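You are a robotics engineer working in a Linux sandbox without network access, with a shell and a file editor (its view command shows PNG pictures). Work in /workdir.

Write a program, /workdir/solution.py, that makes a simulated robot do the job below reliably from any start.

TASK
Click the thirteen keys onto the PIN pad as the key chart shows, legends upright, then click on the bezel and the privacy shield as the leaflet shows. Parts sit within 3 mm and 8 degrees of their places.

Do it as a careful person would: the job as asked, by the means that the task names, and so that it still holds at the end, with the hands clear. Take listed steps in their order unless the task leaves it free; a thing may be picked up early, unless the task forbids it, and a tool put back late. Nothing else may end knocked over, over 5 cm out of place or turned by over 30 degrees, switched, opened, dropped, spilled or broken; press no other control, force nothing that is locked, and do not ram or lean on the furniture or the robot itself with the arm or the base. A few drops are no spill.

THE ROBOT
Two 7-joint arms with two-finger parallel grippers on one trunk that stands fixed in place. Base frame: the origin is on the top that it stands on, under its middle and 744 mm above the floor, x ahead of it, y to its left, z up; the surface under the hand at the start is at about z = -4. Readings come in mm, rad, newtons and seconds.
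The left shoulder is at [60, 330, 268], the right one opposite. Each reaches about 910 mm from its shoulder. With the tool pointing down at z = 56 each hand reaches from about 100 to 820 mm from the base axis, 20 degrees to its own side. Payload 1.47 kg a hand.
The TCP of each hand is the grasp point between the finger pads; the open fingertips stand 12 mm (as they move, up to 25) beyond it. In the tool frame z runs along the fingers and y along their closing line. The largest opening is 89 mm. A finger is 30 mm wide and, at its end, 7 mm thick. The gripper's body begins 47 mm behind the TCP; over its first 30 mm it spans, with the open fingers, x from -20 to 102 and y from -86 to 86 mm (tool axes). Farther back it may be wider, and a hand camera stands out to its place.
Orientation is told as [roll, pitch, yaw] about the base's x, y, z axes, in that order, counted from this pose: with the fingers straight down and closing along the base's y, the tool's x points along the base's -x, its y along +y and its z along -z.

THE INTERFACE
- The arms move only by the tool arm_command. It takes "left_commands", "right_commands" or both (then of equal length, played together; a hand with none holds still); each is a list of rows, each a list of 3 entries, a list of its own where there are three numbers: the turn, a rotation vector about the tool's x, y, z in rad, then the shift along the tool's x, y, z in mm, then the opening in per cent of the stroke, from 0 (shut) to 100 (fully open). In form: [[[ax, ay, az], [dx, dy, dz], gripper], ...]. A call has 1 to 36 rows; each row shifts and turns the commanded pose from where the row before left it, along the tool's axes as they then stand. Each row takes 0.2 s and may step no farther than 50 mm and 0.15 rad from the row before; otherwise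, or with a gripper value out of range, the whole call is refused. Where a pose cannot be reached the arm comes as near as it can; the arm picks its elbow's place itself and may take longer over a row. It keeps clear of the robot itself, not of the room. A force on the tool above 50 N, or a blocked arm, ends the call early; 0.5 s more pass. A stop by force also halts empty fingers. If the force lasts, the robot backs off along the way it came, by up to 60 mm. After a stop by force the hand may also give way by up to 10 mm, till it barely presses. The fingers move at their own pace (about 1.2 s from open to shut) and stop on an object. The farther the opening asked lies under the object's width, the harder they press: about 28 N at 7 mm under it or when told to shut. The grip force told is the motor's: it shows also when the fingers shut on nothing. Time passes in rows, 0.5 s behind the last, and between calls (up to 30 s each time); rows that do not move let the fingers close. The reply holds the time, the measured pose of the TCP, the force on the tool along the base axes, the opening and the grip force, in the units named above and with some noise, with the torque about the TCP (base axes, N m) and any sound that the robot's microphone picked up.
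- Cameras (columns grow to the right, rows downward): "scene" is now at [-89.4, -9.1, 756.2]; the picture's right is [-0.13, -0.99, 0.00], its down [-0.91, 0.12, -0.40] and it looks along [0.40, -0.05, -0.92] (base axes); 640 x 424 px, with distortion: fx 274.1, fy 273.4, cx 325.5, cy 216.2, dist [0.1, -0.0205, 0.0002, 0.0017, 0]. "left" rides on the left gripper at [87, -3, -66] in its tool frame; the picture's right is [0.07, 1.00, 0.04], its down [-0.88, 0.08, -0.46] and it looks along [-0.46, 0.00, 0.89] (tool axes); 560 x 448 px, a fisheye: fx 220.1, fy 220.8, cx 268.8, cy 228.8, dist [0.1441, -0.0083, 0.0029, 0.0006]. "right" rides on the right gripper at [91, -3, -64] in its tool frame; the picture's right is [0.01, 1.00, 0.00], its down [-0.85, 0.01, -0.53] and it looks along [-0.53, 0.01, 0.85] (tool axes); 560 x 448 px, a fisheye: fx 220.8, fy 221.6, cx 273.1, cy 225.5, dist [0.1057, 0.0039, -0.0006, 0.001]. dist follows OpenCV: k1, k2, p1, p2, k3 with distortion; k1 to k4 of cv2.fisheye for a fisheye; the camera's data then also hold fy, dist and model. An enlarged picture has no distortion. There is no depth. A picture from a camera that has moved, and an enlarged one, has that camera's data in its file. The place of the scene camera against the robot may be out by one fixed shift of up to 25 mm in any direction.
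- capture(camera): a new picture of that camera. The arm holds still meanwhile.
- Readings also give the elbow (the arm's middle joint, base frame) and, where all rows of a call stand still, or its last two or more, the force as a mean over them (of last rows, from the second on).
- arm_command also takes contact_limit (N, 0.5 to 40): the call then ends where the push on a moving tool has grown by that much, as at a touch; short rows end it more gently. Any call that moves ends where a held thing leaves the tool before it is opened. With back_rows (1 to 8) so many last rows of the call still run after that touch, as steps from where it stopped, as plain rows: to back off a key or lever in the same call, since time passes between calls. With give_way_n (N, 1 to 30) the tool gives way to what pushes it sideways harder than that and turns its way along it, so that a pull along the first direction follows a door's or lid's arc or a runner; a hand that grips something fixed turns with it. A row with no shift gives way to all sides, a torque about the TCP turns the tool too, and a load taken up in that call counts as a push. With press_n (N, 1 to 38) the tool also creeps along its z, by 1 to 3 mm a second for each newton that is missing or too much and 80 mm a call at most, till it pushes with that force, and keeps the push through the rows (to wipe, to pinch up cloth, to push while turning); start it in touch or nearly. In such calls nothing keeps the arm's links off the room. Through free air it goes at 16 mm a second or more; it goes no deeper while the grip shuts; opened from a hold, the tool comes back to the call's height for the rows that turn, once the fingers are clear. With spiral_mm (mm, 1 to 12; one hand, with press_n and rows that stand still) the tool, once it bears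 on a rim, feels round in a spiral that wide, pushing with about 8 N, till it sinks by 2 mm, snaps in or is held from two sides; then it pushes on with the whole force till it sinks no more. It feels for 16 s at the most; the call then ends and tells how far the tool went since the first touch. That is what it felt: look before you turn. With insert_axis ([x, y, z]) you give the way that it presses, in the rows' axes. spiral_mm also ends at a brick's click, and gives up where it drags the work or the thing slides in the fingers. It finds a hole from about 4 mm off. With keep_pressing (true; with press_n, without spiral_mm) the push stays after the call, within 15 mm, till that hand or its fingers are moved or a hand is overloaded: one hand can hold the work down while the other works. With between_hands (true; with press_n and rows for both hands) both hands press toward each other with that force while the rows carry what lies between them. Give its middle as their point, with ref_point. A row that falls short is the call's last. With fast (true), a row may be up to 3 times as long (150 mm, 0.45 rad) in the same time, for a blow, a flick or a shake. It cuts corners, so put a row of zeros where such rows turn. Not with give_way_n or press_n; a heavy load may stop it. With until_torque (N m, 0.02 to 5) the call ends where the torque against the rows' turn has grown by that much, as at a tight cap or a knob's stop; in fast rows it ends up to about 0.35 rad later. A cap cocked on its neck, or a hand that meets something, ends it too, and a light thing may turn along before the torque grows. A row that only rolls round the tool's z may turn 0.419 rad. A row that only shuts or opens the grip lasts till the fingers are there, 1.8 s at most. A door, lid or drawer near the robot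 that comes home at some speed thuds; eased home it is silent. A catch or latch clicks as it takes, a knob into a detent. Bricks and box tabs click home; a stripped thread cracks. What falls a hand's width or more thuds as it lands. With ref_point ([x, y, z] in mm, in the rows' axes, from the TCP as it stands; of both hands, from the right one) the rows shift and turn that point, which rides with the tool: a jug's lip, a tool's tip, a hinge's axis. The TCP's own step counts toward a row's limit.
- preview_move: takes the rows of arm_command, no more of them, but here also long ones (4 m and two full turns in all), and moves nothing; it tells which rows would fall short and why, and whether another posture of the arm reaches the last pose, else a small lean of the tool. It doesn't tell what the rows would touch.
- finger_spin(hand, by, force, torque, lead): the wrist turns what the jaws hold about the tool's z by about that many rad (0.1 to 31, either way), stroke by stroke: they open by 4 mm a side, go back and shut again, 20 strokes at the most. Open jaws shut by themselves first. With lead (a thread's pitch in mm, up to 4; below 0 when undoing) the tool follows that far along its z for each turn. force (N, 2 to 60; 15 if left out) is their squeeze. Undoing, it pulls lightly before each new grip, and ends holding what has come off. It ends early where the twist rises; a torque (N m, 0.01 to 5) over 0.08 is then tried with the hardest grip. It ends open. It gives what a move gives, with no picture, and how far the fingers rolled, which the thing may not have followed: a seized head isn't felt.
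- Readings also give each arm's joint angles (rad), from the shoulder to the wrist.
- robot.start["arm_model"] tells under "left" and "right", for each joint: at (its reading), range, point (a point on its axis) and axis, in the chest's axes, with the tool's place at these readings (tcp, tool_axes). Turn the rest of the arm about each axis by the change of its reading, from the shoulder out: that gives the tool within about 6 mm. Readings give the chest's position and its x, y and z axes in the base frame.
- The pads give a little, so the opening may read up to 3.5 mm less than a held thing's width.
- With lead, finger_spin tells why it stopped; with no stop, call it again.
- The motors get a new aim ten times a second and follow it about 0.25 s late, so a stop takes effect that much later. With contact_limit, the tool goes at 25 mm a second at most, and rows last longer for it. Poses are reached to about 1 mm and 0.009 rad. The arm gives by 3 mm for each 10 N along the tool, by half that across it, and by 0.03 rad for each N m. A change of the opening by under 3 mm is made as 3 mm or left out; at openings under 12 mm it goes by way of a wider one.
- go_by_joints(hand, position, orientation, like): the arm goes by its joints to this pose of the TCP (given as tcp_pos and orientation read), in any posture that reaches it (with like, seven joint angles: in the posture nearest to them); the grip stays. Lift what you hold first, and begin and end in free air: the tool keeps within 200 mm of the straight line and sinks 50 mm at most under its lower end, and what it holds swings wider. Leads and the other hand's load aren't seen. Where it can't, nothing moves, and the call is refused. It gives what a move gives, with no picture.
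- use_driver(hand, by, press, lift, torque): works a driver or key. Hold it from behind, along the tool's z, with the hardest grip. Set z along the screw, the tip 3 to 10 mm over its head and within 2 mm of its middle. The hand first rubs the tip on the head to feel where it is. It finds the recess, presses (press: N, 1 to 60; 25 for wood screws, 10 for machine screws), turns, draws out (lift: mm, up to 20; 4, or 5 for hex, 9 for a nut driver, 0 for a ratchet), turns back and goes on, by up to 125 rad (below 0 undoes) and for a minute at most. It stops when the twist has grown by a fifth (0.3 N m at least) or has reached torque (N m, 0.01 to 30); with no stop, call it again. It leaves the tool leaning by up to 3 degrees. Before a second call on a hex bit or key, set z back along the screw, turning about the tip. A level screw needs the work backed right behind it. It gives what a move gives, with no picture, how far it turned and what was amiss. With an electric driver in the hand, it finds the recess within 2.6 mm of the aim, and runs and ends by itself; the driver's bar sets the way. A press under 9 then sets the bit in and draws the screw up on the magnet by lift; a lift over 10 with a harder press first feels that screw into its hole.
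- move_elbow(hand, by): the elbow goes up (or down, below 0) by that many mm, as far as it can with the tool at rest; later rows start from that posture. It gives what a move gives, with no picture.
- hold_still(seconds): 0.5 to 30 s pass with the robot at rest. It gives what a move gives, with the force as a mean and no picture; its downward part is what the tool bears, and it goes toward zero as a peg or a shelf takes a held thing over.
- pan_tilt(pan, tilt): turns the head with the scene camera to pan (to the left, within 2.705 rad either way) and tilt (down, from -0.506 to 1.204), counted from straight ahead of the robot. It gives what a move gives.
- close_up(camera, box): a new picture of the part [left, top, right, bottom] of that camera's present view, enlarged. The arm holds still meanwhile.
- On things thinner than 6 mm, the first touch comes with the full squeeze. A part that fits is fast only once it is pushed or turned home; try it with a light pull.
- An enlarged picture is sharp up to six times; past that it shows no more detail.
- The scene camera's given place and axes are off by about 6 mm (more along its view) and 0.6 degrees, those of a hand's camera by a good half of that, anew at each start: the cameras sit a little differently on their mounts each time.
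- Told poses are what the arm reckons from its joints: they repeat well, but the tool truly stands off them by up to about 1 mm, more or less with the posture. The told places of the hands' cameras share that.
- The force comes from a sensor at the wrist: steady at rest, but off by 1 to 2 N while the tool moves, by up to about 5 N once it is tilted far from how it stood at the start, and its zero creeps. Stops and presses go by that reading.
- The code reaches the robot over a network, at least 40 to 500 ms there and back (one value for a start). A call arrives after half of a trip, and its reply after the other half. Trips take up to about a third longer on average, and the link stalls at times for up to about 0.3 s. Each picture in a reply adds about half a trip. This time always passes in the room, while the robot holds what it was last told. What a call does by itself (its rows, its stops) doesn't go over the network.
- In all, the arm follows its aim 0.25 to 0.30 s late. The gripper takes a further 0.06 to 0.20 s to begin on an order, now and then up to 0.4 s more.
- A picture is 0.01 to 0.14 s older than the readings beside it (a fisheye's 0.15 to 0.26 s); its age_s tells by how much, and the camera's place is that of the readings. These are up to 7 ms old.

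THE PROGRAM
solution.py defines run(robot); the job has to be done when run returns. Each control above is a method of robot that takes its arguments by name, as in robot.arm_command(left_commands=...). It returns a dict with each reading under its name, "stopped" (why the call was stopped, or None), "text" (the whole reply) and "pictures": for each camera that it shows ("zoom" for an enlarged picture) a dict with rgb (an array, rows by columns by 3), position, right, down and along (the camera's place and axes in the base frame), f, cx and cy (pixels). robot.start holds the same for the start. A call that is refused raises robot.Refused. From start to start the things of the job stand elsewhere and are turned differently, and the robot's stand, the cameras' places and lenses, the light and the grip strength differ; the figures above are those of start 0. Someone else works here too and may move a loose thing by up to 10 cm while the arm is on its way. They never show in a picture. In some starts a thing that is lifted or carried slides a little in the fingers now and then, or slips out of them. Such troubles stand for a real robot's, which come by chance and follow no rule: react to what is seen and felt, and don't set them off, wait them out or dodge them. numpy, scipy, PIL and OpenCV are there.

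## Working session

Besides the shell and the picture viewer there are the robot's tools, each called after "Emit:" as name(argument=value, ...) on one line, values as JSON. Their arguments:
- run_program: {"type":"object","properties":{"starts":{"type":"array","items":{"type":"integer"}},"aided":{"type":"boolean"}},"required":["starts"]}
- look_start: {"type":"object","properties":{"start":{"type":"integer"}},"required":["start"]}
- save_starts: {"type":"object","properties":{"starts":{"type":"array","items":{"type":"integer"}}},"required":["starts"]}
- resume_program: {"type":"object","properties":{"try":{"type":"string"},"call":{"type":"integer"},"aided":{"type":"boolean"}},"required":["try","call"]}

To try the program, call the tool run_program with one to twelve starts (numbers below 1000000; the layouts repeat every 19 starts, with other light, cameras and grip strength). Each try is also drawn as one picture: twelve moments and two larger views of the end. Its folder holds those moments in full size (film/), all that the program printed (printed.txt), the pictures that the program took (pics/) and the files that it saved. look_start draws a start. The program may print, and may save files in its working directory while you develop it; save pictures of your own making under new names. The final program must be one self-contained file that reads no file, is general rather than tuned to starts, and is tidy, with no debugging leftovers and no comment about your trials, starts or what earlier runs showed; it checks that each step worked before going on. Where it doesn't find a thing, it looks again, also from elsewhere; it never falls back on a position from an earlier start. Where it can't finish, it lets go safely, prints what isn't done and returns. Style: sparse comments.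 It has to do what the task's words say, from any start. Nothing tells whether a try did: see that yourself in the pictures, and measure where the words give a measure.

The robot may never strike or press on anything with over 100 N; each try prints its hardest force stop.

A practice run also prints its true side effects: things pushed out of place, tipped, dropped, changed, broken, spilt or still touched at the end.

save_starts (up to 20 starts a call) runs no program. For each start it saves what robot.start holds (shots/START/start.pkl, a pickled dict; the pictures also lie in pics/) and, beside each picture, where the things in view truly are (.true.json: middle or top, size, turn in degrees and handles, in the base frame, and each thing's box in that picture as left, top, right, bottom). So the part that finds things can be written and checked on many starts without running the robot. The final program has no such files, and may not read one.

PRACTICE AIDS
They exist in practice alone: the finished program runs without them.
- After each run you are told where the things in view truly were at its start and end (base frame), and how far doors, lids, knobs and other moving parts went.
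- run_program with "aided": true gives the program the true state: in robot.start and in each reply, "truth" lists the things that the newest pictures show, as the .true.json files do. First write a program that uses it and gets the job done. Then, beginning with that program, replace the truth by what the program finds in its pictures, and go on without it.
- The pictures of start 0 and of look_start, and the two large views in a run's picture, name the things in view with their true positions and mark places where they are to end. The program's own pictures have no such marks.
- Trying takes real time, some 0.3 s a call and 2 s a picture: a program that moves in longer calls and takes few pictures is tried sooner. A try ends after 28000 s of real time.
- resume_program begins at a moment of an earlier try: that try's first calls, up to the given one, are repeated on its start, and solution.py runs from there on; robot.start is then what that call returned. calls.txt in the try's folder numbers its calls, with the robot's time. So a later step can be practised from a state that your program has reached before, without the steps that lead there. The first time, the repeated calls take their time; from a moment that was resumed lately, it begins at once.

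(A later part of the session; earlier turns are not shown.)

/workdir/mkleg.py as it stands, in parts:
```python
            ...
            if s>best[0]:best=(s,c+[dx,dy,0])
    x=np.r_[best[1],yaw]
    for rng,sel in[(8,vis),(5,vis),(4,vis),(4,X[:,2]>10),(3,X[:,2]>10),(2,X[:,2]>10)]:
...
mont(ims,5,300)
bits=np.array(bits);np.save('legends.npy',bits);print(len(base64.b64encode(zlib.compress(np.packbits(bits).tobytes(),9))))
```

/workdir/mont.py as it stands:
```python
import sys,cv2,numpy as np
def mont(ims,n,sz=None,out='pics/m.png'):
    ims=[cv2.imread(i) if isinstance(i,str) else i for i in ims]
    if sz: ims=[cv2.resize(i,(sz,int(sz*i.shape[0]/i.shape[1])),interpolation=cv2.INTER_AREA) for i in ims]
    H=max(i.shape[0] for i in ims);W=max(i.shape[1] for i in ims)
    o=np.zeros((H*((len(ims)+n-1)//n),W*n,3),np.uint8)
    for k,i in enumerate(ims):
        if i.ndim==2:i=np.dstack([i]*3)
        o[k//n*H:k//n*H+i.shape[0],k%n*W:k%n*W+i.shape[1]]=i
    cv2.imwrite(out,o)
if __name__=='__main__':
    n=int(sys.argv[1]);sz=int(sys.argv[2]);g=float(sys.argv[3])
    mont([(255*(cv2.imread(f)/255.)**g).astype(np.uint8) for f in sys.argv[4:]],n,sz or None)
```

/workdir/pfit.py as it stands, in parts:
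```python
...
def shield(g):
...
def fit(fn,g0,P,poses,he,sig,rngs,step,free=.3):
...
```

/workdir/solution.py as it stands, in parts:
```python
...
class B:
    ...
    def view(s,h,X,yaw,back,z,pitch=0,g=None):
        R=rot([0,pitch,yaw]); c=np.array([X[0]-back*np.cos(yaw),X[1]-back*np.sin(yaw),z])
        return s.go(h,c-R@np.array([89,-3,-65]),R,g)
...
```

View /workdir/pics/m.png

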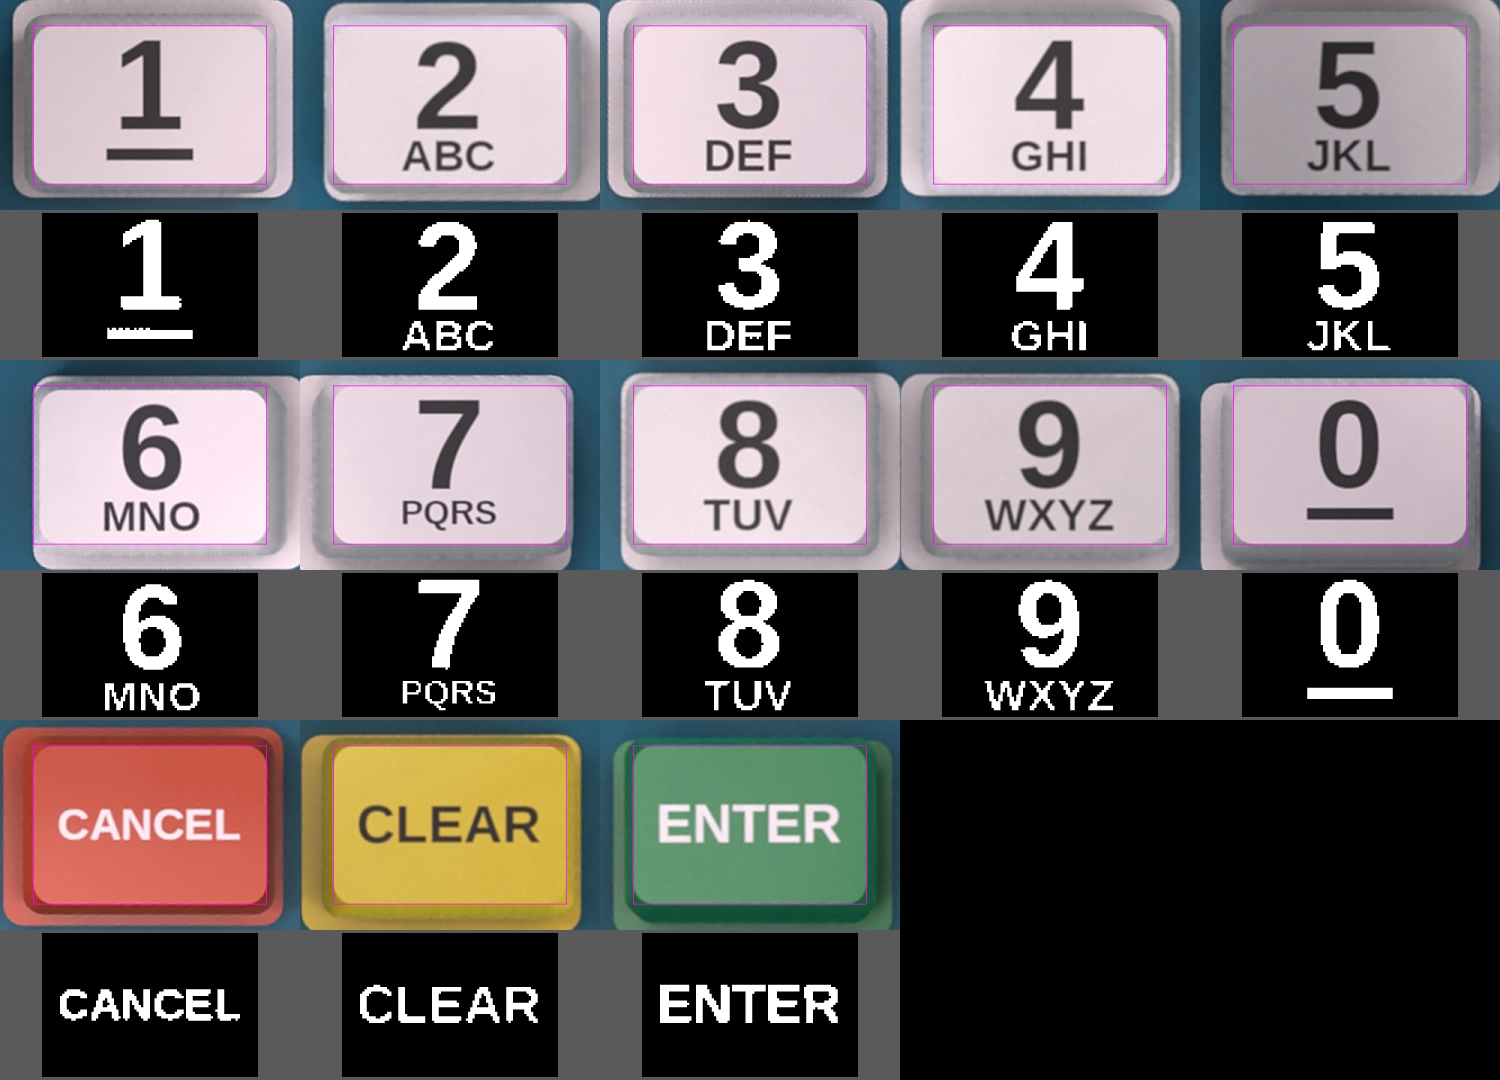

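```bash
cd /workdir && sed -i 's/    x=np.r_\[best\[1\],yaw\]/    x=np.r_[best[1],yaw]\n    SCH=[(8,vis),(5,vis),(4,vis),(4,X[:,2]>10),(3,X[:,2]>10),(2,X[:,2]>10)]+([(7,X[:,2]>10),(5,X[:,2]>10),(3,X[:,2]>10)] if n=="six" else [])/; s/for rng,sel in\[.*\]:$/for rng,sel in SCH:/' mkleg.py && python3 mkleg.py | grep six
mkdir -p src && cat > src/a_head.py <<'E'
"""Assembles the PIN pad: thirteen keys, then the bezel, then the privacy shield. Lengths in mm, angles in rad."""
import base64
import itertools
import zlib

import cv2
import numpy as np
from scipy import ndimage
from scipy.optimize import least_squares
from scipy.spatial import ConvexHull
from scipy.spatial.transform import Rotation

# The key chart in the leaflet's order: name -> (column, row), rows counting toward the display.
CHART = {'1': (-1, 2), '2': (0, 2), '3': (1, 2), '4': (-1, 1), '5': (0, 1), '6': (1, 1),
         '7': (-1, 0), '8': (0, 0), '9': (1, 0), '0': (0, -1),
         'CANCEL': (-1, -2), 'CLEAR': (0, -2), 'ENTER': (1, -2)}
SLOTS = {name: (22. * i, 17. * j) for name, (i, j) in CHART.items()}
PAD_HEIGHT = 30.
KEY_HEIGHT = 11.

# One-bit drawings of the legends in the chart's order, 96 x 64 px for 14.4 x 9.6 mm.
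LEGEND_BITS = '''
@@LEGENDS@@
'''

UP = np.array([0., 0., 1.])
TOOL_DOWN = np.diag([-1., 1., -1.])


class Setback(Exception):
    """A step did not work; it may work when tried afresh."""


# ---------------------------------------------------------------- geometry

def turn(vector):
    return cv2.Rodrigues(np.array(vector, float))[0]


def turn_vector(matrix):
    return Rotation.from_matrix(matrix).as_rotvec()


def wrap(angle):
    return (angle + np.pi) % (2 * np.pi) - np.pi


def unit(vectors):
    return vectors / (np.linalg.norm(vectors, axis=-1, keepdims=True) + 1e-12)


def circle(radius, count=12):
    angles = np.arange(count) * 2 * np.pi / count
    return radius * np.stack([np.cos(angles), np.sin(angles), 0 * angles], 1)


def box(x0, x1, y0, y1, z0, z1):
    return list(itertools.product((x0, x1), (y0, y1), (z0, z1)))


class Pose:
    def __init__(self, p=(0, 0, 0), R=np.eye(3)):
        self.p, self.R = np.array(p, float), R

    @staticmethod
    def flat(p, yaw):
        return Pose(p, turn(UP * yaw))

    def __matmul__(self, other):
        return Pose(self(other.p), self.R @ other.R)

    def __call__(self, points):
        return np.asarray(points, float) @ self.R.T + self.p

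    def inverse(self):
        return Pose(-self.R.T @ self.p, self.R.T)

    def shifted(self, by):
        return Pose(self.p + by, self.R)

    def at_height(self, z):
        return Pose([*self.p[:2], z], self.R)

    def distance(self, other):
        return np.linalg.norm(self.p[:2] - other.p[:2])

    def angle(self, other):
        return np.linalg.norm(turn_vector(self.R.T @ other.R))

    @property
    def yaw(self):
        return np.arctan2(-self.R[0, 1], self.R[1, 1])


class Solid:
    """A convex body, given by its corners."""

    def __init__(self, corners):
        self.corners = np.array(corners, float)
        planes = np.unique(ConvexHull(self.corners).equations.round(6), axis=0)
        self.normals, self.offsets = planes[:, :3], planes[:, 3]

    def distance(self, points):
        beyond = points @ self.normals.T + self.offsets
        return beyond.max(1)

    def hides(self, points, eye):
        slope = unit(eye - points) @ self.normals.T + 1e-12
        reach = -(points @ self.normals.T + self.offsets + .1) / slope
        return np.where(slope < 0, reach, 0).max(1).clip(0) < np.where(slope > 0, reach, 1e9).min(1)


class Shape:
    """A part in its own frame: the edges that a camera sees and the solids that it is made of."""

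    def __init__(self, edges, solids, step):
        points, tangents = [], []
        for a, b in np.array(edges, float):
            count = max(2, int(np.linalg.norm(b - a) / step))
            points += [a + (b - a) * (k + .5) / count for k in range(count)]
            tangents += [unit(b - a)] * count
        self.points, self.tangents = np.array(points), np.array(tangents)
        self.solids = [Solid(corners) for corners in solids]
        self.radius = np.hypot(*self.points[:, :2].T).max()

    def seen_from(self, eye):
        shown = ~np.any([solid.hides(self.points, eye) for solid in self.solids], 0)
        return self.points[shown], self.tangents[shown]

    def distance(self, points):
        return np.min([solid.distance(points) for solid in self.solids], 0)


def outline(x, y, z, half_x, half_y, corner):
    return ([((x - half_x + corner, y + s * half_y, z), (x + half_x - corner, y + s * half_y, z)) for s in (-1, 1)]
            + [((x + s * half_x, y - half_y + corner, z), (x + s * half_x, y + half_y - corner, z)) for s in (-1, 1)])


def pad_shape():
    edges, solids = outline(0, 0, 0, 33, 43, 2), []
    for x, y in SLOTS.values():
        edges += outline(x, y, .5, 6, 4.5, .5)
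        solids.append(box(x - 3.5, x + 3.5, y - 2.2, y + 2.2, 0, 6))
    return Shape(edges, solids, 2.5)


def key_shape():
    edges = outline(0, 0, KEY_HEIGHT, 7.8, 5.3, 1.5) + outline(0, 0, .7, 10, 7, 1.5)
    body = box(-8.5, 8.5, -6, 6, 1.4, KEY_HEIGHT - 1) + box(-7.8, 7.8, -5.3, 5.3, 1.4, KEY_HEIGHT)
    return Shape(edges, [body, box(-10, 10, -7, 7, 0, .7)], .8)


def bezel_shape():
    edges = outline(0, 2, 6, 42, 50, 5) + outline(0, 2, 0, 42, 50, 5)
    for x, y in SLOTS.values():
        edges += outline(x, y, 6, 8.9, 6.4, 2)
    rim = [(0, 6), (0, 16), (1.4, 16), (3, 13), (3, 6)]
    solids = [box(-42, 42, -48, 52, 0, 6), [(x, 45 + d, z) for d, z in rim for x in (-37, 37)]]
    edges += [((-33, 45 + d, z), (33, 45 + d, z)) for d, z in rim]
    for s in (-1, 1):
        edges += [((s * (35 + d), -32, z), (s * (35 + d), 43, z)) for d, z in rim]
        solids.append([(s * (35 + d), y, z) for d, z in rim for y in (-34, 48)])
    return Shape(edges, solids, 3.5)


def shield_shape():
    side = [(-44, 0), (-44, 16), (-14, 36), (34.5, 36), (44.5, 16), (44.5, 0)]
    edges = [((-37, y, z), (37, y, z)) for y in (41.6, 44.5) for z in (0, 14.8)]
    solids = [box(-39, 39, 41.6, 44.5, 0, 14.8)]
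    for s in (-1, 1):
        faces = (s * 38.25, s * 41.3)
        edges += [((x, *side[k - 1]), (x, *side[k])) for x in faces for k in range(6)]
        solids += [[(x, *corner) for x in faces for corner in side], box(s * 34, s * 38.25, -44, -41, 0, 12)]
    return Shape(edges, solids, 2.5)


PAD, KEY, BEZEL, SHIELD = pad_shape(), key_shape(), bezel_shape(), shield_shape()


E
cat > src/b_vision.py <<'E'
# ---------------------------------------------------------------- pictures

class View:
    """A hand camera's picture; mount is the camera's shift and turn against its told place."""

    def __init__(self, picture, mount):
        axes = np.stack([picture['right'], picture['down'], picture['along']], 1)
        self.picture, self.rgb = picture, picture['rgb']
        self.eye = picture['position'] + axes @ mount[:3]
        self.axes = axes @ turn(mount[3:])

    def project(self, points):
        lens = self.picture
        x, y, z = np.moveaxis((points - self.eye) @ self.axes, -1, 0)
        if lens.get('model') == 'fisheye':
            radius = np.hypot(x, y) + 1e-9
            angle = np.arctan2(radius, z)
            scale = angle * np.polyval([*lens['dist'][::-1], 1], np.minimum(angle, 1.3) ** 2) / radius
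        else:
            scale = 1 / np.maximum(z, 1e-3)
        return np.stack([lens['f'] * x * scale + lens['cx'], lens.get('fy', lens['f']) * y * scale + lens['cy']], -1)

    def shows(self, pixels, border=0):
        size = np.array(self.rgb.shape[1::-1])
        return ((pixels >= border) & (pixels <= size - 1 - border)).all(-1)

    def sample(self, pixels, image=None):
        pixels = np.clip(pixels, -9, 9999).astype(np.float32)
        return cv2.remap(self.rgb if image is None else image, pixels, None, cv2.INTER_LINEAR,
                         borderMode=cv2.BORDER_REPLICATE)

    def pixel_size(self, point):
        return np.linalg.norm(point - self.eye) / self.picture['f']

    def flat(self, grid):
        """The picture as it falls on a grid of points, and which of them it covers."""
        pixels = self.project(grid)
        coarser = np.linalg.norm(grid[0, 1] - grid[0, 0]) / self.pixel_size(grid.mean((0, 1)))
        image = self.rgb.astype(np.float32)
        return self.sample(pixels, blur(image, .4 * coarser) if coarser > 1.5 else image), self.shows(pixels)


def blur(image, sigma):
    return cv2.GaussianBlur(np.asarray(image, np.float32), (0, 0), sigma)


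def plane_grid(pose, half_x, half_y, step):
    x, y = np.meshgrid(*[np.arange(-round(half / step), round(half / step) + 1) * step for half in (half_x, half_y)])
    return pose(np.stack([x, y, 0 * x], -1))


def peaks(response, threshold, spacing):
    rows, columns = np.nonzero((response > threshold) & (response == ndimage.maximum_filter(response, spacing)))
    return sorted(zip(rows, columns), key=lambda cell: -response[cell])


def search_shape(view, shape, centre, reach, yaws, step=1.5, count=3):
    """The level poses near centre in which the shape's edges agree best with those of the picture."""
    margin = int(shape.radius * 1.7 / step) + 2
    grid = plane_grid(Pose(centre), reach + margin * step, reach + margin * step, step)
    image, shown = view.flat(grid)
    image = blur(np.sqrt(image + 10), .6)
    slope = cv2.Sobel(image, -1, 1, 0) + 1j * cv2.Sobel(image, -1, 0, 1)
    doubled = -(slope ** 2).sum(-1) * shown
    doubled = blur(np.dstack([doubled.real, doubled.imag]), .6)
    field = doubled / (np.linalg.norm(doubled, axis=-1, keepdims=True) + 12)
    results = []
    for yaw in yaws:
        pose = Pose.flat(centre, yaw)
        points, tangents = shape.seen_from(pose.inverse()(view.eye))
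        rays = pose(np.stack([points, points + tangents])) - view.eye
        a, b = (view.eye + rays * (centre[2] - view.eye[2]) / rays[..., 2:] - centre)[..., :2]
        angle = 2 * np.arctan2(*(b - a).T[::-1])
        column, row = np.clip(np.round(a / step).astype(int) + margin, 0, 2 * margin).T
        template = np.zeros((2 * margin + 1, 2 * margin + 1, 2), np.float32)
        np.add.at(template, (row, column), np.stack([np.cos(angle), np.sin(angle)], 1) / len(points))
        _, score, _, (u, v) = cv2.minMaxLoc(cv2.matchTemplate(field, template, cv2.TM_CCORR))
        results.append((score, Pose.flat(grid[v + margin, u + margin], yaw)))
    best = []
    for score, pose in sorted(results, key=lambda result: -result[0]):
        if len(best) < count and all(pose.angle(other) > .25 for _, other in best):
            best.append((score, pose))
    return best


def find_edges(view, image, points, tangents, reach):
    """For each point the strongest edge across its tangent within reach pixels: pixel, normal and validity."""
    pixels = view.project(points)
    along = unit(view.project(points + .1 * tangents) - pixels)
    across = along[:, ::-1] * [-1, 1]
    steps = np.arange(-round(2 * reach) - 2, round(2 * reach) + 3) / 2
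    line = pixels[:, None] + steps[:, None] * across[:, None]
    profile = np.mean([view.sample(line + k * along[:, None], image) for k in (-3, -1.5, 0, 1.5, 3)], 0)
    strength = np.linalg.norm(profile[:, 4:] - profile[:, :-4], axis=2)
    index = strength[:, 1:-1].argmax(1) + 1
    before, peak, after = (strength[np.arange(len(index)), index + k] for k in (-1, 0, 1))
    offset = steps[index + 2] + np.clip(.25 * (before - after) / np.minimum(before - 2 * peak + after, -1e-6), -.5, .5)
    valid = (peak > 5) & (peak >= before) & (peak >= after) & view.shows(pixels, reach + 3)
    return pixels + offset[:, None] * across, across, valid


def fit_shape(view, shape, guess, reach, height_doubt, tilt_doubt=1e-4):
    """Refines a pose that is right within reach. Gives the share of the edges that were found, and the pose."""
    def pose_of(x):
        return Pose(guess.p + x[:3], turn(x[3:]) @ guess.R)

    image = blur(view.rgb, .7)
    size = view.pixel_size(guess.p)
    doubt = np.array([10, 10, height_doubt, tilt_doubt, tilt_doubt, .3])
    x = np.zeros(6)
    for span in np.geomspace(max(reach / size, 2.5), 2.5, 5):
        pose = pose_of(x)
        points, tangents = shape.seen_from(pose.inverse()(view.eye))
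        found, normals, valid = find_edges(view, image, pose(points), tangents @ pose.R.T, span)

        def misfit(x):
            return ((view.project(pose_of(x)(points)) - found) * normals).sum(1)[valid]

        def residuals(x):
            error = misfit(x)
            return np.r_[error / (1 + (4 * error / span) ** 2) ** .38, x / doubt]

        x = least_squares(residuals, x, x_scale='jac', max_nfev=12).x
    return (abs(misfit(x)) < max(1., .25 / size)).sum() / len(points), pose_of(x)


def locate_shape(view, shape, centre, reach, yaws=np.radians(range(0, 360, 4)), height_doubt=5., tilt_doubt=1e-4):
    fits = [fit_shape(view, shape, guess, 3, height_doubt, tilt_doubt)
            for _, guess in search_shape(view, shape, centre, reach, yaws)]
    return max(fits, key=lambda fit: fit[0])


def legend_drawings():
    bits = np.unpackbits(np.frombuffer(zlib.decompress(base64.b64decode(LEGEND_BITS)), np.uint8))
    drawings = {}
    for name, ink in zip(CHART, bits.reshape(len(CHART), 64, 96)):
        ink = blur(ink[::-1], 1.7)[1:-1, 3:-3]
        drawings[name] = cv2.resize(ink if name in ('CANCEL', 'ENTER') else -ink, (45, 31), interpolation=cv2.INTER_AREA)
    return drawings


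LEGENDS = legend_drawings()


def match_legends(view, key, reach, turns, names):
    """For each name the best likeness and pose of that key, within reach and the turns of the given pose."""
    top = key @ Pose(UP * KEY_HEIGHT)
    grey = blur(cv2.cvtColor(view.rgb, cv2.COLOR_RGB2GRAY), max(.3, .2 / view.pixel_size(top.p)))
    grid = plane_grid(Pose(), reach + 6.6, reach + 4.5, .3)
    best = {name: (-1., key) for name in names}
    for angle in turns:
        face = top @ Pose.flat((0, 0, 0), angle)
        patch = view.sample(view.project(face(grid)), grey)
        for name in names:
            _, score, _, (u, v) = cv2.minMaxLoc(cv2.matchTemplate(patch, LEGENDS[name], cv2.TM_CCOEFF_NORMED))
            if score > best[name][0] and patch[v:v + 31, u:u + 45].std() > 2:
                best[name] = score, face @ Pose(grid[v + 15, u + 22] - UP * KEY_HEIGHT)
    return best


def read_key(view, key, reach, turns=np.radians(range(0, 360, 8)), names=CHART):
    """Likeness, name and pose of the key that stands near the given pose."""
    rough = match_legends(view, key, reach, turns, names)
    readings = []
    for name in sorted(rough, key=lambda name: -rough[name][0])[:3]:
        score, pose = match_legends(view, rough[name][1], .9, np.radians(range(-6, 7)), [name])[name]
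        readings.append((score, name, pose))
    return max(readings, key=lambda reading: reading[0])


E
cat > build.py <<'E'
import sys,glob,base64,zlib,textwrap,numpy as np
s=''.join(open(f).read() for f in sorted(glob.glob('src/[a-w]_*.py')))
b=base64.b64encode(zlib.compress(np.packbits(np.load('legends.npy')).tobytes(),9)).decode()
s=s.replace('@@LEGENDS@@','\n'.join(textwrap.wrap(b,116))).rstrip()+'\n'
dev=s.replace('#D ','')
open('sol.py','w').write(dev)
if len(sys.argv)>1 and sys.argv[1]=='final':
    open('solution.py','w').write(''.join(l for l in s.splitlines(True) if not l.lstrip().startswith('#D ')))
elif len(sys.argv)>1:
    open('solution.py','w').write(dev+''.join(open(f).read() for f in sys.argv[1:]))
E
python3 build.py; cat > tv.py <<'E'
from sol import *
import pickle,time,json
from mont import mont
np.set_printoptions(suppress=True,linewidth=200)
def load(f): return pickle.load(open(f,'rb'))
def draw(v,shape,pose,g=.6):
    im=(255*(v.rgb[...,::-1]/255.)**g).astype(np.uint8).copy()
    for u,w in v.project(pose(shape.seen_from(pose.inverse()(v.eye))[0])): cv2.circle(im,(int(round(u)),int(round(w))),1,(255,0,255),-1)
    return im
def S(p): return f'{p.p.round(2)} {np.degrees(p.yaw):.1f} tilt {np.degrees(p.R[:2,2]).round(1)}'
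if __name__=='__main__':
    cal=np.load('cal0r.npy')[:6];d='runs/003_start0/';print(cal)
    for nm,sh,c,n,m in[('pad',PAD,(325,10,26),8,cal),('bez',BEZEL,(120,-45,-4.3),6,cal),('sh',SHIELD,(380,180,-4.3),6,np.zeros(6))]:
        for i in range(n):
            v=View(load(d+f'{nm}{i}.pkl'),m);t=time.time()
            r=search_shape(v,sh,np.array(c,float),35,np.radians(range(0,360,4)));t1=time.time()
            f=[fit_shape(v,sh,g,3,5) for _,g in r]
            print(nm,i,[round(a,2) for a,_ in r],[round(float(a),2) for a,_ in f],S(max(f,key=lambda a:a[0])[1]),round(t1-t,2),round(time.time()-t1,2))
    T={t['name'].split()[-2]:t for t in json.load(open('shots/0/pics/000_scene.true.json'))['things']}
    for n in'two four nine eight'.split():
        for k in('key_%s','%s_hover','%s_held'):
            v=View(load(('runs/003_start0/' if k[0]=='k' else 'runs/005_start0/')+k%n+'.pkl'),cal);t=time.time()
            s,name,p=read_key(v,Pose([*T[n]['centre'][:2],-4.3]),7);t1=time.time()
            q,p2=fit_shape(v,KEY,p,.4,2)
            print(n,k,round(s,2),name,S(p),'|',round(q,2),S(p2),round(t1-t,2))
E
python3 tv.py
```

```text
six [-1.9 -3.3  3.8] 0.3 56
[-1.74191872 -4.85029565  2.7864603   0.00194461 -0.00947812  0.01527274]
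pad 0 [0.8, 0.73, 0.34] [1.0, 0.9, 0.29] [315.76  -2.88  26.03] -94.5 tilt [ 0. -0.] 0.26 0.09
pad 1 [0.74, 0.67, 0.31] [0.98, 0.89, 0.29] [315.71  -3.37  26.22] -94.5 tilt [-0. -0.] 0.26 0.1
pad 2 [0.76, 0.69, 0.35] [1.0, 0.91, 0.26] [315.48  -3.11  25.58] -94.4 tilt [-0.  0.] 0.26 0.09
pad 3 [0.77, 0.7, 0.35] [1.0, 0.9, 0.28] [315.17  -2.91  25.63] -94.4 tilt [0. 0.] 0.26 0.09
pad 4 [0.73, 0.67, 0.3] [0.99, 0.91, 0.32] [315.11  -2.77  25.69] -94.5 tilt [-0.  0.] 0.25 0.1
pad 5 [0.69, 0.63, 0.29] [1.0, 0.91, 0.33] [315.3   -1.87  26.15] -94.5 tilt [-0. -0.] 0.25 0.09
pad 6 [0.79, 0.72, 0.31] [1.0, 0.91, 0.32] [315.66  -2.87  25.66] -94.4 tilt [-0.  0.] 0.25 0.1
pad 7 [0.73, 0.66, 0.28] [0.96, 0.88, 0.26] [315.44  -2.82  25.77] -94.5 tilt [0. 0.] 0.26 0.1
bez 0 [0.84, 0.72, 0.38] [0.9, 0.6, 0.32] [112.81 -56.28  -4.86] 77.2 tilt [0. 0.] 0.25 0.11
bez 1 [0.78, 0.65, 0.34] [0.85, 0.6, 0.14] [112.35 -54.8   -4.8 ] 77.1 tilt [-0.  0.] 0.25 0.11
bez 2 [0.81, 0.68, 0.34] [0.94, 0.62, 0.4] [113.59 -55.08  -4.83] 77.2 tilt [0. 0.] 0.25 0.11
bez 3 [0.75, 0.65, 0.35] [0.93, 0.73, 0.26] [112.07 -55.72  -4.52] 77.1 tilt [-0. -0.] 0.26 0.11
bez 4 [0.78, 0.7, 0.34] [0.92, 0.62, 0.25] [113.05 -56.6   -4.68] 77.1 tilt [-0. -0.] 0.25 0.12
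bez 5 [0.8, 0.71, 0.38] [0.59, 0.4, 0.13] [113.14 -57.91  -4.57] 77.1 tilt [ 0. -0.] 0.25 0.13
sh 0 [0.72, 0.44, 0.39] [0.99, 0.41, 0.1] [387.52 172.47  -4.72] 76.0 tilt [-0. -0.] 0.24 0.11
sh 1 [0.69, 0.4, 0.29] [0.89, 0.43, 0.09] [388.15 172.62  -4.99] 76.0 tilt [ 0. -0.] 0.24 0.11
sh 2 [0.72, 0.41, 0.36] [0.92, 0.43, 0.21] [386.26 170.31  -4.86] 75.8 tilt [0. 0.] 0.25 0.12
sh 3 [0.69, 0.33, 0.27] [0.91, 0.36, 0.17] [385.5  168.15  -5.76] 75.7 tilt [0. 0.] 0.26 0.12
sh 4 [0.69, 0.44, 0.32] [0.94, 0.42, 0.08] [391.68 166.59  -4.77] 75.8 tilt [-0.  0.] 0.26 0.12
sh 5 [0.78, 0.42, 0.3] [0.97, 0.43, 0.17] [392.39 171.33  -5.09] 75.8 tilt [-0. -0.] 0.25 0.12
two key_%s 0.96 2 [ 368.52 -235.7    -4.3 ] 116.0 tilt [0. 0.] | 1.0 [ 368.66 -235.63   -3.56] 116.5 tilt [-0.  0.] 0.07
two %s_hover 0.92 2 [ 368.5  -234.83   -4.3 ] 116.0 tilt [0. 0.] | 0.8 [ 368.86 -235.31   -3.1 ] 116.5 tilt [0. 0.] 0.07
two %s_held 0.82 2 [ 367.14 -235.11   -4.3 ] 117.0 tilt [0. 0.] | 0.58 [ 367.88 -235.89   -2.86] 114.7 tilt [0. 0.] 0.07
four key_%s 0.96 4 [ 383.2 -155.3   -4.3] -4.0 tilt [0. 0.] | 1.0 [ 383.06 -155.18   -3.41] -4.0 tilt [-0.  0.] 0.07
four %s_hover 0.99 4 [ 381.54 -156.15   -4.3 ] -4.0 tilt [0. 0.] | 0.84 [ 381.61 -155.5    -3.79] -4.1 tilt [-0.  0.] 0.07
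four %s_held 0.73 4 [ 381.1 -156.5   -4.3] -3.0 tilt [0. 0.] | 0.57 [ 381.12 -154.69   -3.03] -4.5 tilt [-0. -0.] 0.07
nine key_%s 0.96 9 [ 296.29 -122.69   -4.3 ] -92.0 tilt [0. 0.] | 1.0 [ 296.39 -122.57   -3.98] -91.5 tilt [-0.  0.] 0.07
nine %s_hover 0.97 9 [ 294.81 -123.34   -4.3 ] -92.0 tilt [0. 0.] | 0.87 [ 294.88 -122.75   -3.85] -91.6 tilt [-0. -0.] 0.07
nine %s_held 0.81 9 [ 294.81 -123.34   -4.3 ] -91.0 tilt [0. 0.] | 0.66 [ 294.89 -122.64   -3.95] -91.7 tilt [0. 0.] 0.07
eight key_%s 0.98 8 [ 211.05 -153.74   -4.3 ] 156.0 tilt [0. 0.] | 1.0 [ 211.   -153.77   -3.79] 156.2 tilt [-0.  0.] 0.07
eight %s_hover 0.98 8 [ 210.42 -153.21   -4.3 ] 156.0 tilt [0. 0.] | 0.92 [ 211.82 -153.84   -3.01] 156.1 tilt [ 0. -0.] 0.07
eight %s_held 0.93 8 [ 209.51 -154.46   -4.3 ] 156.0 tilt [0. 0.] | 0.56 [ 210.97 -155.14   -2.94] 156.7 tilt [-0. -0.] 0.07
```

```bash
cd /workdir && cat > src/d_arm.py <<'E'
# ---------------------------------------------------------------- arms

def fingertip(gap):
    """How far the fingertips stand beyond the TCP at this opening."""
    return np.interp(gap, [0, 11, 25, 40, 53, 65, 77, 89], [24.4, 25.2, 25.1, 24.2, 22.5, 20.1, 16.7, 12.3])


def beads(a, b, radius, count):
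    """Spheres (x, y, z, radius) along a line."""
    return np.c_[np.linspace(a, b, count), np.full(count, radius)]


def carried(pose, spheres):
    return np.c_[pose(spheres[:, :3]), spheres[:, 3]]


def separation(a, b):
    return (np.linalg.norm(a[:, None, :3] - b[None, :, :3], axis=2) - a[:, 3:] - b[:, 3]).min()


def hand_spheres(gap):
    spheres = [beads((0, 0, -87), (0, 0, -240), 43, 6), beads((88, -9, -68), (88, 9, -68), 22, 2),
               beads((70, 0, -95), (45, 0, -125), 16, 3)]
    tip = fingertip(gap)
    for s in (-1, 1):
        for back, radius, count in ((3.5, 3.5, 7), (10, 3.5, 5), (17, 4, 5), (28, 8, 3), (42, 10, 2)):
            y = s * (gap / 2 + radius)
            spheres.append(beads((radius - 15, y, tip - back), (15 - radius, y, tip - back), radius, count))
        spheres.append(beads((0, s * (gap / 2 + 14), tip - 62), (0, s * (gap / 2 + 24), -70), 19, 3))
    return np.vstack(spheres)


MAST = np.vstack([beads((0, 0, 10), (0, 0, 50), 48, 2), beads((-90, 0, 95), (50, 0, 95), 24, 7),
                  beads((-13, 0, 110), (-125, 0, 740), 22, 20)])


class Arm:
    """One arm's kinematics and bulk."""

    def __init__(self, start, side):
        model, chest = start['arm_model'][side], np.array(start['chest position'])
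        self.side, self.sign = side, 1 if side == 'right' else -1
        self.rest, self.limits = np.array(model['at']), np.array(model['range'])
        self.points, self.axes = np.array(model['point']) + chest, unit(np.array(model['axis']))
        self.tool = Pose(model['tcp'] + chest, np.array(model['tool_axes']).T)
        self.base = self.points[0] * [1, 1, 0]

    def chain(self, joints):
        frame, points, axes = Pose(), [], []
        for point, axis, angle in zip(self.points, self.axes, joints - self.rest):
            points.append(frame(point))
            axes.append(frame.R @ axis)
            R = turn(axis * angle)
            frame = frame @ Pose(point - R @ point, R)
        return np.array(points), np.array(axes), frame @ self.tool

    def step(self, joints, pose):
        """The joints at a nearby pose by the least motion, as the controller goes; None close to a limit."""
        for _ in range(6):
            points, axes, tool = self.chain(joints)
            error = np.r_[pose.p - tool.p, turn_vector(pose.R @ tool.R.T)]
            if np.linalg.norm(error[:3]) < 1 and np.linalg.norm(error[3:]) < .005:
                room = np.minimum(joints - self.limits[:, 0], self.limits[:, 1] - joints)
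                return joints if (room > [.3, .2, .3, .07, .5, .2, .45]).all() and joints[3] > .55 else None
            jacobian = np.vstack([np.cross(axes, tool.p - points).T, axes.T])
            change = jacobian.T @ np.linalg.solve(jacobian @ jacobian.T + 1e-6 * np.eye(6), error)
            if abs(change).max() > .5:
                break
            joints = joints + change
        return None

    def links(self, joints):
        """Spheres round the column, the upper arm and the forearm; the column's four come first."""
        points, axes, _ = self.chain(joints)
        shoulder, elbow, wrist = points[1], points[3], points[5]
        bulge = elbow - self.sign * 85 * axes[3]
        forearm = wrist - 170 * axes[4]
        return np.vstack([beads(self.base + 20 * UP, self.base + 170 * UP, 52, 4),
                          beads(shoulder, shoulder + self.sign * 60 * axes[1], 56, 2),
                          beads(shoulder + 60 * axes[2], elbow, 54, 5), beads(bulge, forearm, 52, 4),
                          beads(forearm + 55 * axes[4], wrist, 48, 3)])

    def bearing(self, point):
        return np.arctan2(*(point - self.base)[1::-1])

    def facing_out(self, point, twist=0.):
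        """The tool upright at the point, its camera away from the column: the middle of the wrist's range."""
        return Pose(point, turn(UP * (self.bearing(point) + np.pi + twist)) @ TOOL_DOWN)

    def upright(self, point):
        return np.array([self.sign * self.bearing(point), -.2, 0, 2.3, 0, 1, 0])

    def sweep(self, a, b, stride=35.):
        """Poses from a to b along an arc round the column, the wrist keeping within its range."""
        def polar(pose):
            bearing = self.bearing(pose.p)
            lean = turn_vector(turn(-UP * pose.yaw) @ pose.R @ TOOL_DOWN)
            return np.r_[np.hypot(*(pose.p - self.base)[:2]), bearing, pose.p[2], wrap(pose.yaw - bearing - np.pi), lean]

        start, end = polar(a), polar(b)
        change = end - start
        length = np.linalg.norm(change[:3] * [1, max(start[0], end[0]), 1])
        angle = abs(change[1] + change[3]) + np.linalg.norm(change[4:])
        return [Pose(self.base + [r * np.cos(bearing), r * np.sin(bearing), z],
                     turn(UP * (bearing + np.pi + twist)) @ turn(lean) @ TOOL_DOWN)
                for r, bearing, z, twist, *lean in np.linspace(start, end, int(max(length / stride, angle / .14)) + 2)[1:]]


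E
python3 build.py; cat > t3.py <<'E'
from tv import *
from lib0 import project
ims=[]
for i in(0,4,6,5,1,7):
    s=load(f'shots/{i}/start.pkl');p=s['pictures']['scene'];im=(255*(p['rgb'][...,::-1]/255.)**.8).astype(np.uint8).copy()
    L=[(MAST,(0,255,255))]
    for h in('left','right'):
        a=Arm(s,h);q=np.array(s[h+'_joint angles']);L+=[(a.links(q),(0,0,255) if h=='left' else (255,0,0)),(carried(a.chain(q)[2],hand_spheres(89)),(255,0,255))]
    for sp,c in L:
        for x in sp:
            d=x[:3]-p['position'];
            if d@p['along']<.55*np.linalg.norm(d):continue
            u=unit(np.cross(d,UP));v=unit(np.cross(d,u));C=circle(x[3],24)
            cv2.polylines(im,[project(p,x[:3]+C[:,:1]*u+C[:,1:2]*v).round().astype(np.int32)],True,c,1)
    ims.append(im)
mont(ims,3)
for h in('left','right'):
    a=Arm(s,h);print(a.axes[0],a.chain(a.upright(np.array([400,0,0])))[2].p,a.chain(a.upright(np.array([400,0,0])))[2].R.round(2))
E
python3 t3.py
```

```text
[ 0.  0. -1.] [357.2238753   41.52096885 216.00066447] [[ 0.72 -0.7   0.03]
 [-0.7  -0.72 -0.03]
 [ 0.04 -0.   -1.  ]]
[0. 0. 1.] [357.33472013 -41.38119254 216.0117803 ] [[ 0.72  0.7   0.03]
 [ 0.7  -0.72  0.03]
 [ 0.04 -0.   -1.  ]]
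```

View /workdir/pics/m.png

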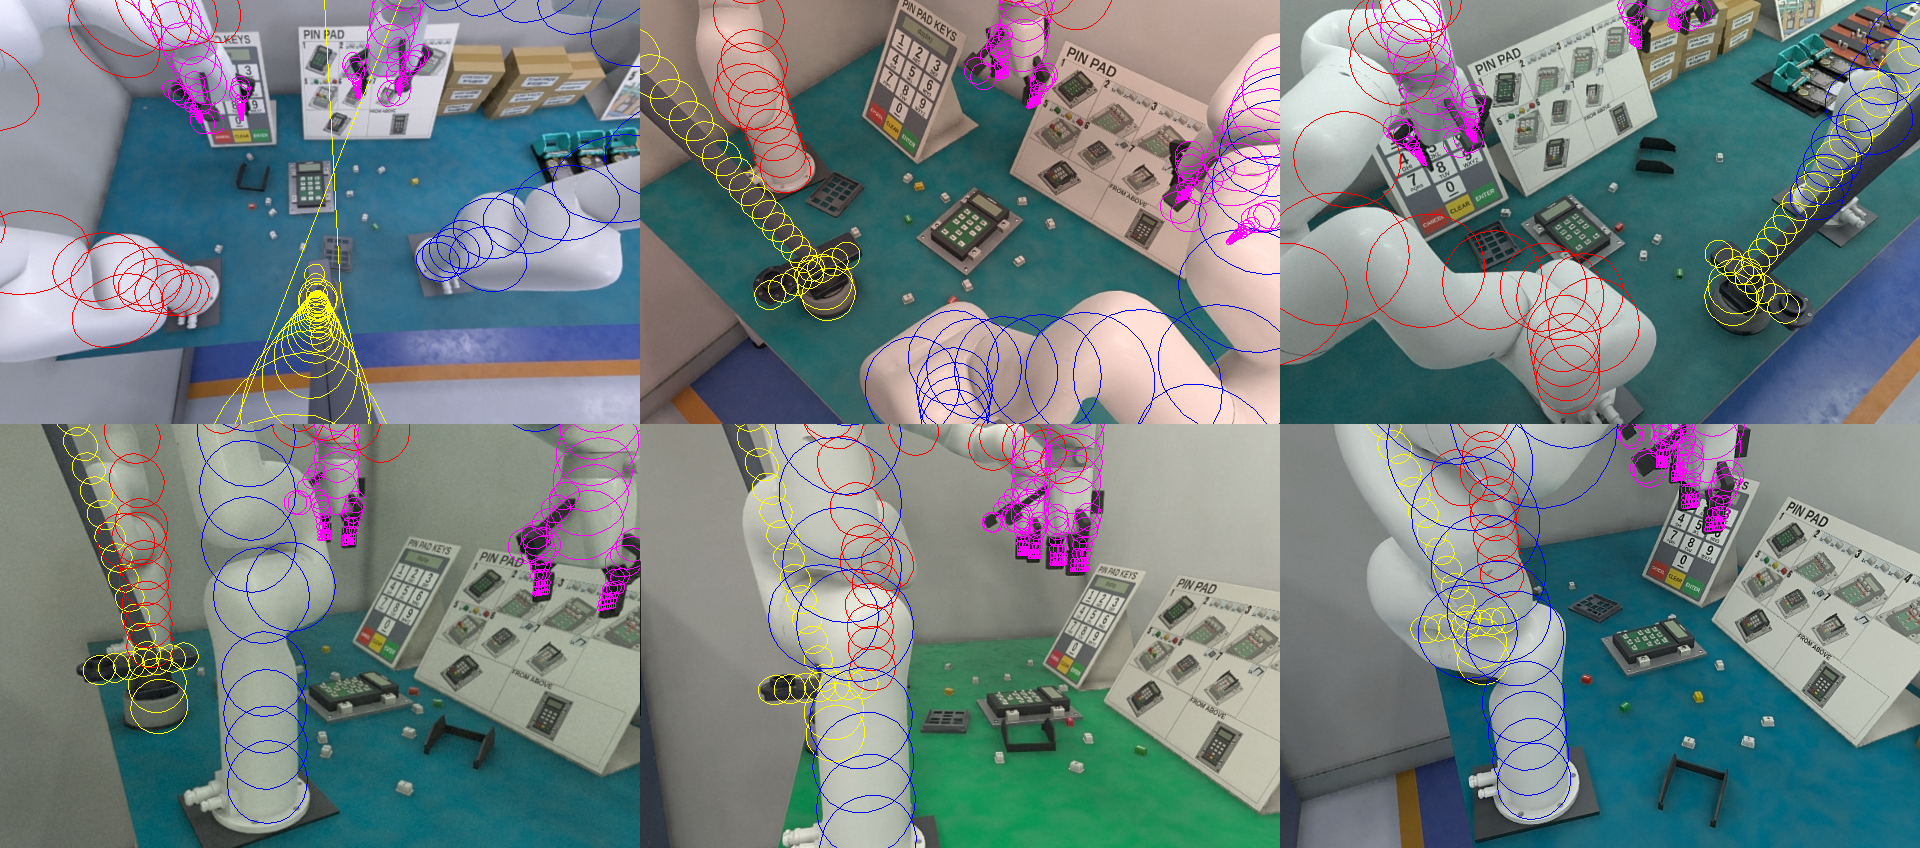

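```bash
cd /workdir && cat > t3.py <<'E'
from tv import *
from lib0 import project
ims=[]
for i in(0,4,6,5,8,7):
    s=load(f'shots/{i}/start.pkl');p=s['pictures']['scene'];im=(255*(p['rgb'][...,::-1]/255.)**1).astype(np.uint8).copy()
    sc=2.5 if i==8 else 1;off=np.array([150,40]) if i==8 else 0
    if i==8: im=cv2.resize(im[40:210,150:406],None,fx=sc,fy=sc)
    for h in('left','right'):
        a=Arm(s,h);q=np.array(s[h+'_joint angles']);P,A,t=a.chain(q)
        for x,y,c in[(a.base,P[1],(0,0,255))]+[(P[k],P[k+1],(0,0,255)) for k in range(6)]+[(P[1],P[1]+a.sign*100*A[1],(255,0,0)),(P[3],P[3]-a.sign*100*A[3],(0,160,0))]:
            cv2.polylines(im,[((project(p,np.linspace(x,y,9))-off)*sc).round().astype(np.int32)],False,c,1)
        print(i,h,A[1].round(2),A[3].round(2))
    ims.append(im)
mont(ims,3)
E
python3 t3.py
```

```text
0 left [0.96 0.26 0.  ] [ 0.49  0.83 -0.27]
0 right [-0.91  0.41  0.  ] [-0.48  0.84  0.26]
4 left [0.43 0.9  0.  ] [ 0.57  0.82 -0.01]
4 right [-1.   -0.04  0.  ] [-0.28  0.71  0.65]
6 left [0.99 0.14 0.  ] [ 0.4   0.68 -0.62]
6 right [-0.8  0.6  0. ] [-0.62  0.78  0.09]
5 left [0.6 0.8 0. ] [0.65 0.76 0.01]
5 right [0.88 0.48 0.  ] [ 0.36  0.92 -0.17]
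8 left [0.78 0.63 0.  ] [ 0.58  0.79 -0.18]
8 right [-0.81  0.59  0.  ] [-0.62  0.78  0.09]
7 left [0.96 0.29 0.  ] [ 0.52  0.81 -0.25]
7 right [-0.88  0.48  0.  ] [-0.63  0.75  0.19]
```

View /workdir/pics/m.png

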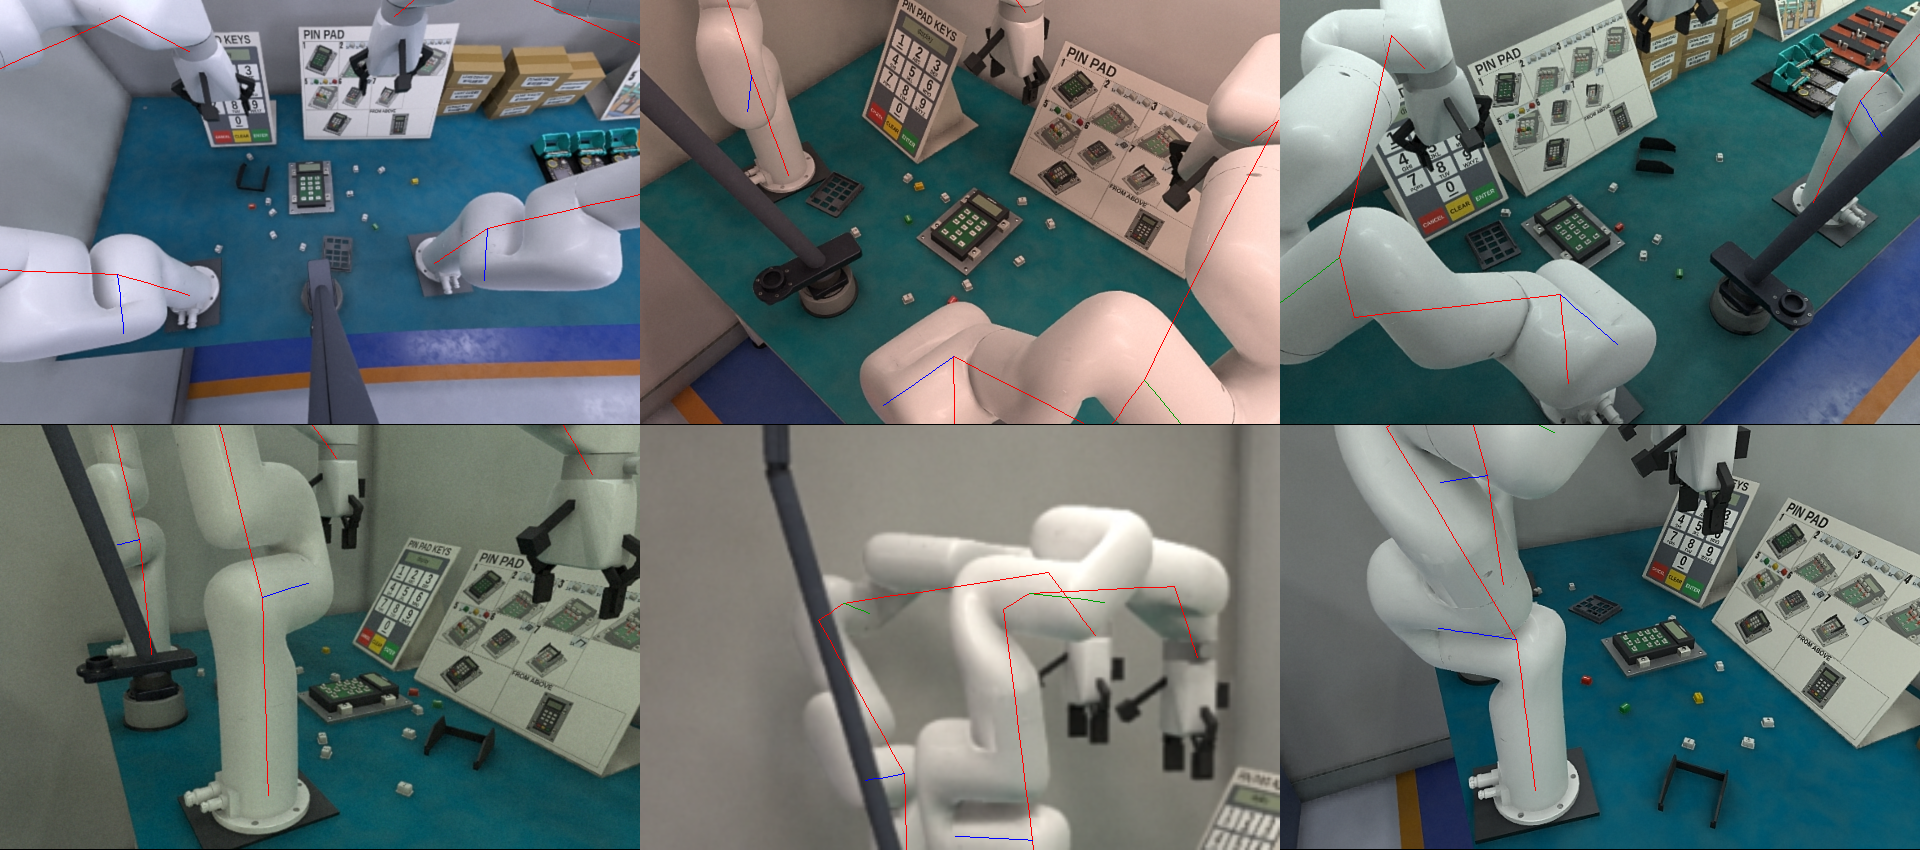

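```bash
cd /workdir && python3 - <<'E'
s=open('src/d_arm.py').read()
a=s.index('        shoulder, elbow, wrist =');b=s.index('    def bearing')
s=s[:a]+'''        shoulder, elbow, wrist = points[1], points[3], points[5]
        inward, outward = self.sign * 85 * axes[1], -self.sign * 85 * axes[3]
        upper, fore = shoulder + 135 * axes[2], wrist - 200 * axes[4]
        return np.vstack([beads(self.base + 20 * UP, self.base + 190 * UP, 50, 5),
                          beads(shoulder, upper, 50, 3), beads(shoulder + inward, upper + inward, 52, 3),
                          beads(upper, elbow - outward / 2, 52, 4), beads(elbow + outward, fore + .8 * outward, 52, 3),
                          beads(fore, wrist, 48, 4), beads(wrist - 35 * axes[5], wrist + 35 * axes[5], 45, 2)])

'''+s[b:]
s=s.replace("the column's four come first","the column's five come first")
open('src/d_arm.py','w').write(s)
E
cat > src/e_hand.py <<'E'
class Hand(Arm):
    """Moves one arm and takes its camera's pictures."""

    def __init__(self, job, side):
        super().__init__(job.state, side)
        self.job, self.other = job, None
        self.opening = FULL_OPENING
        self.load = NO_LOAD
        self.lens = job.state['pictures'][side]
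        self.mount = np.zeros(6)
        told = View(self.lens, self.mount)
        self.camera = self.pose.inverse() @ Pose(told.eye, told.axes)
        self.overviews = [self.lens]

    def read(self, name):
        return np.array(self.job.state[f'{self.side}_{name}'], float)

    @property
    def pose(self):
        return Pose(self.read('tcp_pos'), Rotation.from_euler('xyz', self.read('orientation')).as_matrix() @ TOOL_DOWN)

    def rows(self, poses):
        steps = [a.inverse() @ b for a, b in zip([self.pose] + poses, poses)]
        return [[turn_vector(s.R).tolist(), s.p.tolist(), 100 * self.opening / FULL_OPENING] for s in steps]

    def play(self, poses, **options):
        """Goes through the poses; tells whether it got to the end."""
        rows = self.rows(poses)
        for first in range(0, len(rows), 36):
            if self.job.call('arm_command', **{f'{self.side}_commands': rows[first:first + 36]}, **options)['stopped']:
                return False
        return True

    def straighten(self):
        """Rises over all that stands on the bench and takes the posture with the elbow on top."""
        if self.pose.p[2] < SAFE_HEIGHT - 5:
            self.play(self.sweep(self.pose, self.pose.at_height(SAFE_HEIGHT)))
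        pose = self.facing_out(self.pose.p)
        self.job.call('go_by_joints', hand=self.side, position=pose.p.tolist(), orientation=[0, 0, float(pose.yaw)],
                      like=self.upright(pose.p).tolist())

    def capture(self):
        return View(self.job.call('capture', camera=self.side)['pictures'][self.side], self.mount)


FULL_OPENING=88.8
NO_LOAD=np.zeros((0,4))
SAFE_HEIGHT=340.
class Job:
    def __init__(self,robot):
        self.robot,self.state=robot,dict(robot.start)
        self.hands=[Hand(self,s) for s in('right','left')]
    def call(self,name,**a):
        r=getattr(self.robot,name)(**a);self.state.update(r);return r
def run(robot):
    j=Job(robot)
    for h in j.hands:
        h.straighten();p=h.pose.p
        for tw in(1.7,-1.7,0):
            h.play(h.sweep(h.pose,h.facing_out(p,tw)));h.capture()
        print(h.side,h.pose.p,h.read('joint angles').round(2))
    print(robot.preview_move(left_commands=[[[0,0,0],[0,0,-20],100]]).keys())
E
cat > rec.py <<'E'


_run = run


def run(robot):
    import pickle, time, traceback
    log = []

    def strip(r):
        r = dict(r)
        r['pictures'] = {k: {a: b for a, b in v.items() if a != 'rgb'} for k, v in (r.get('pictures') or {}).items()}
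        return r

    class Rec:
        start, Refused = robot.start, robot.Refused
        count = 0

        def __getattr__(self, name):
            def f(**a):
                Rec.count += 1
                try:
                    r = getattr(robot, name)(**a)
                except robot.Refused as e:
                    log.append((name, a, {'refused': str(e)}))
                    raise
                log.append((name, a, strip(r)))
                return r
            return f
    log.append(('start', {}, strip(robot.start)))
    t0, c0 = time.time(), time.process_time()
    try:
        _run(Rec())
    except Exception:
        print(traceback.format_exc()[-1200:])
        raise
    finally:
        pickle.dump(log, open('log.pkl', 'wb'))
        print('calls', len(log), 'real %.0f cpu %.0f' % (time.time() - t0, time.process_time() - c0))
E
python3 build.py rec.py; df -h . | tail -1
```

```text
/dev/vda        252G  1.6G   80G   2% /
```

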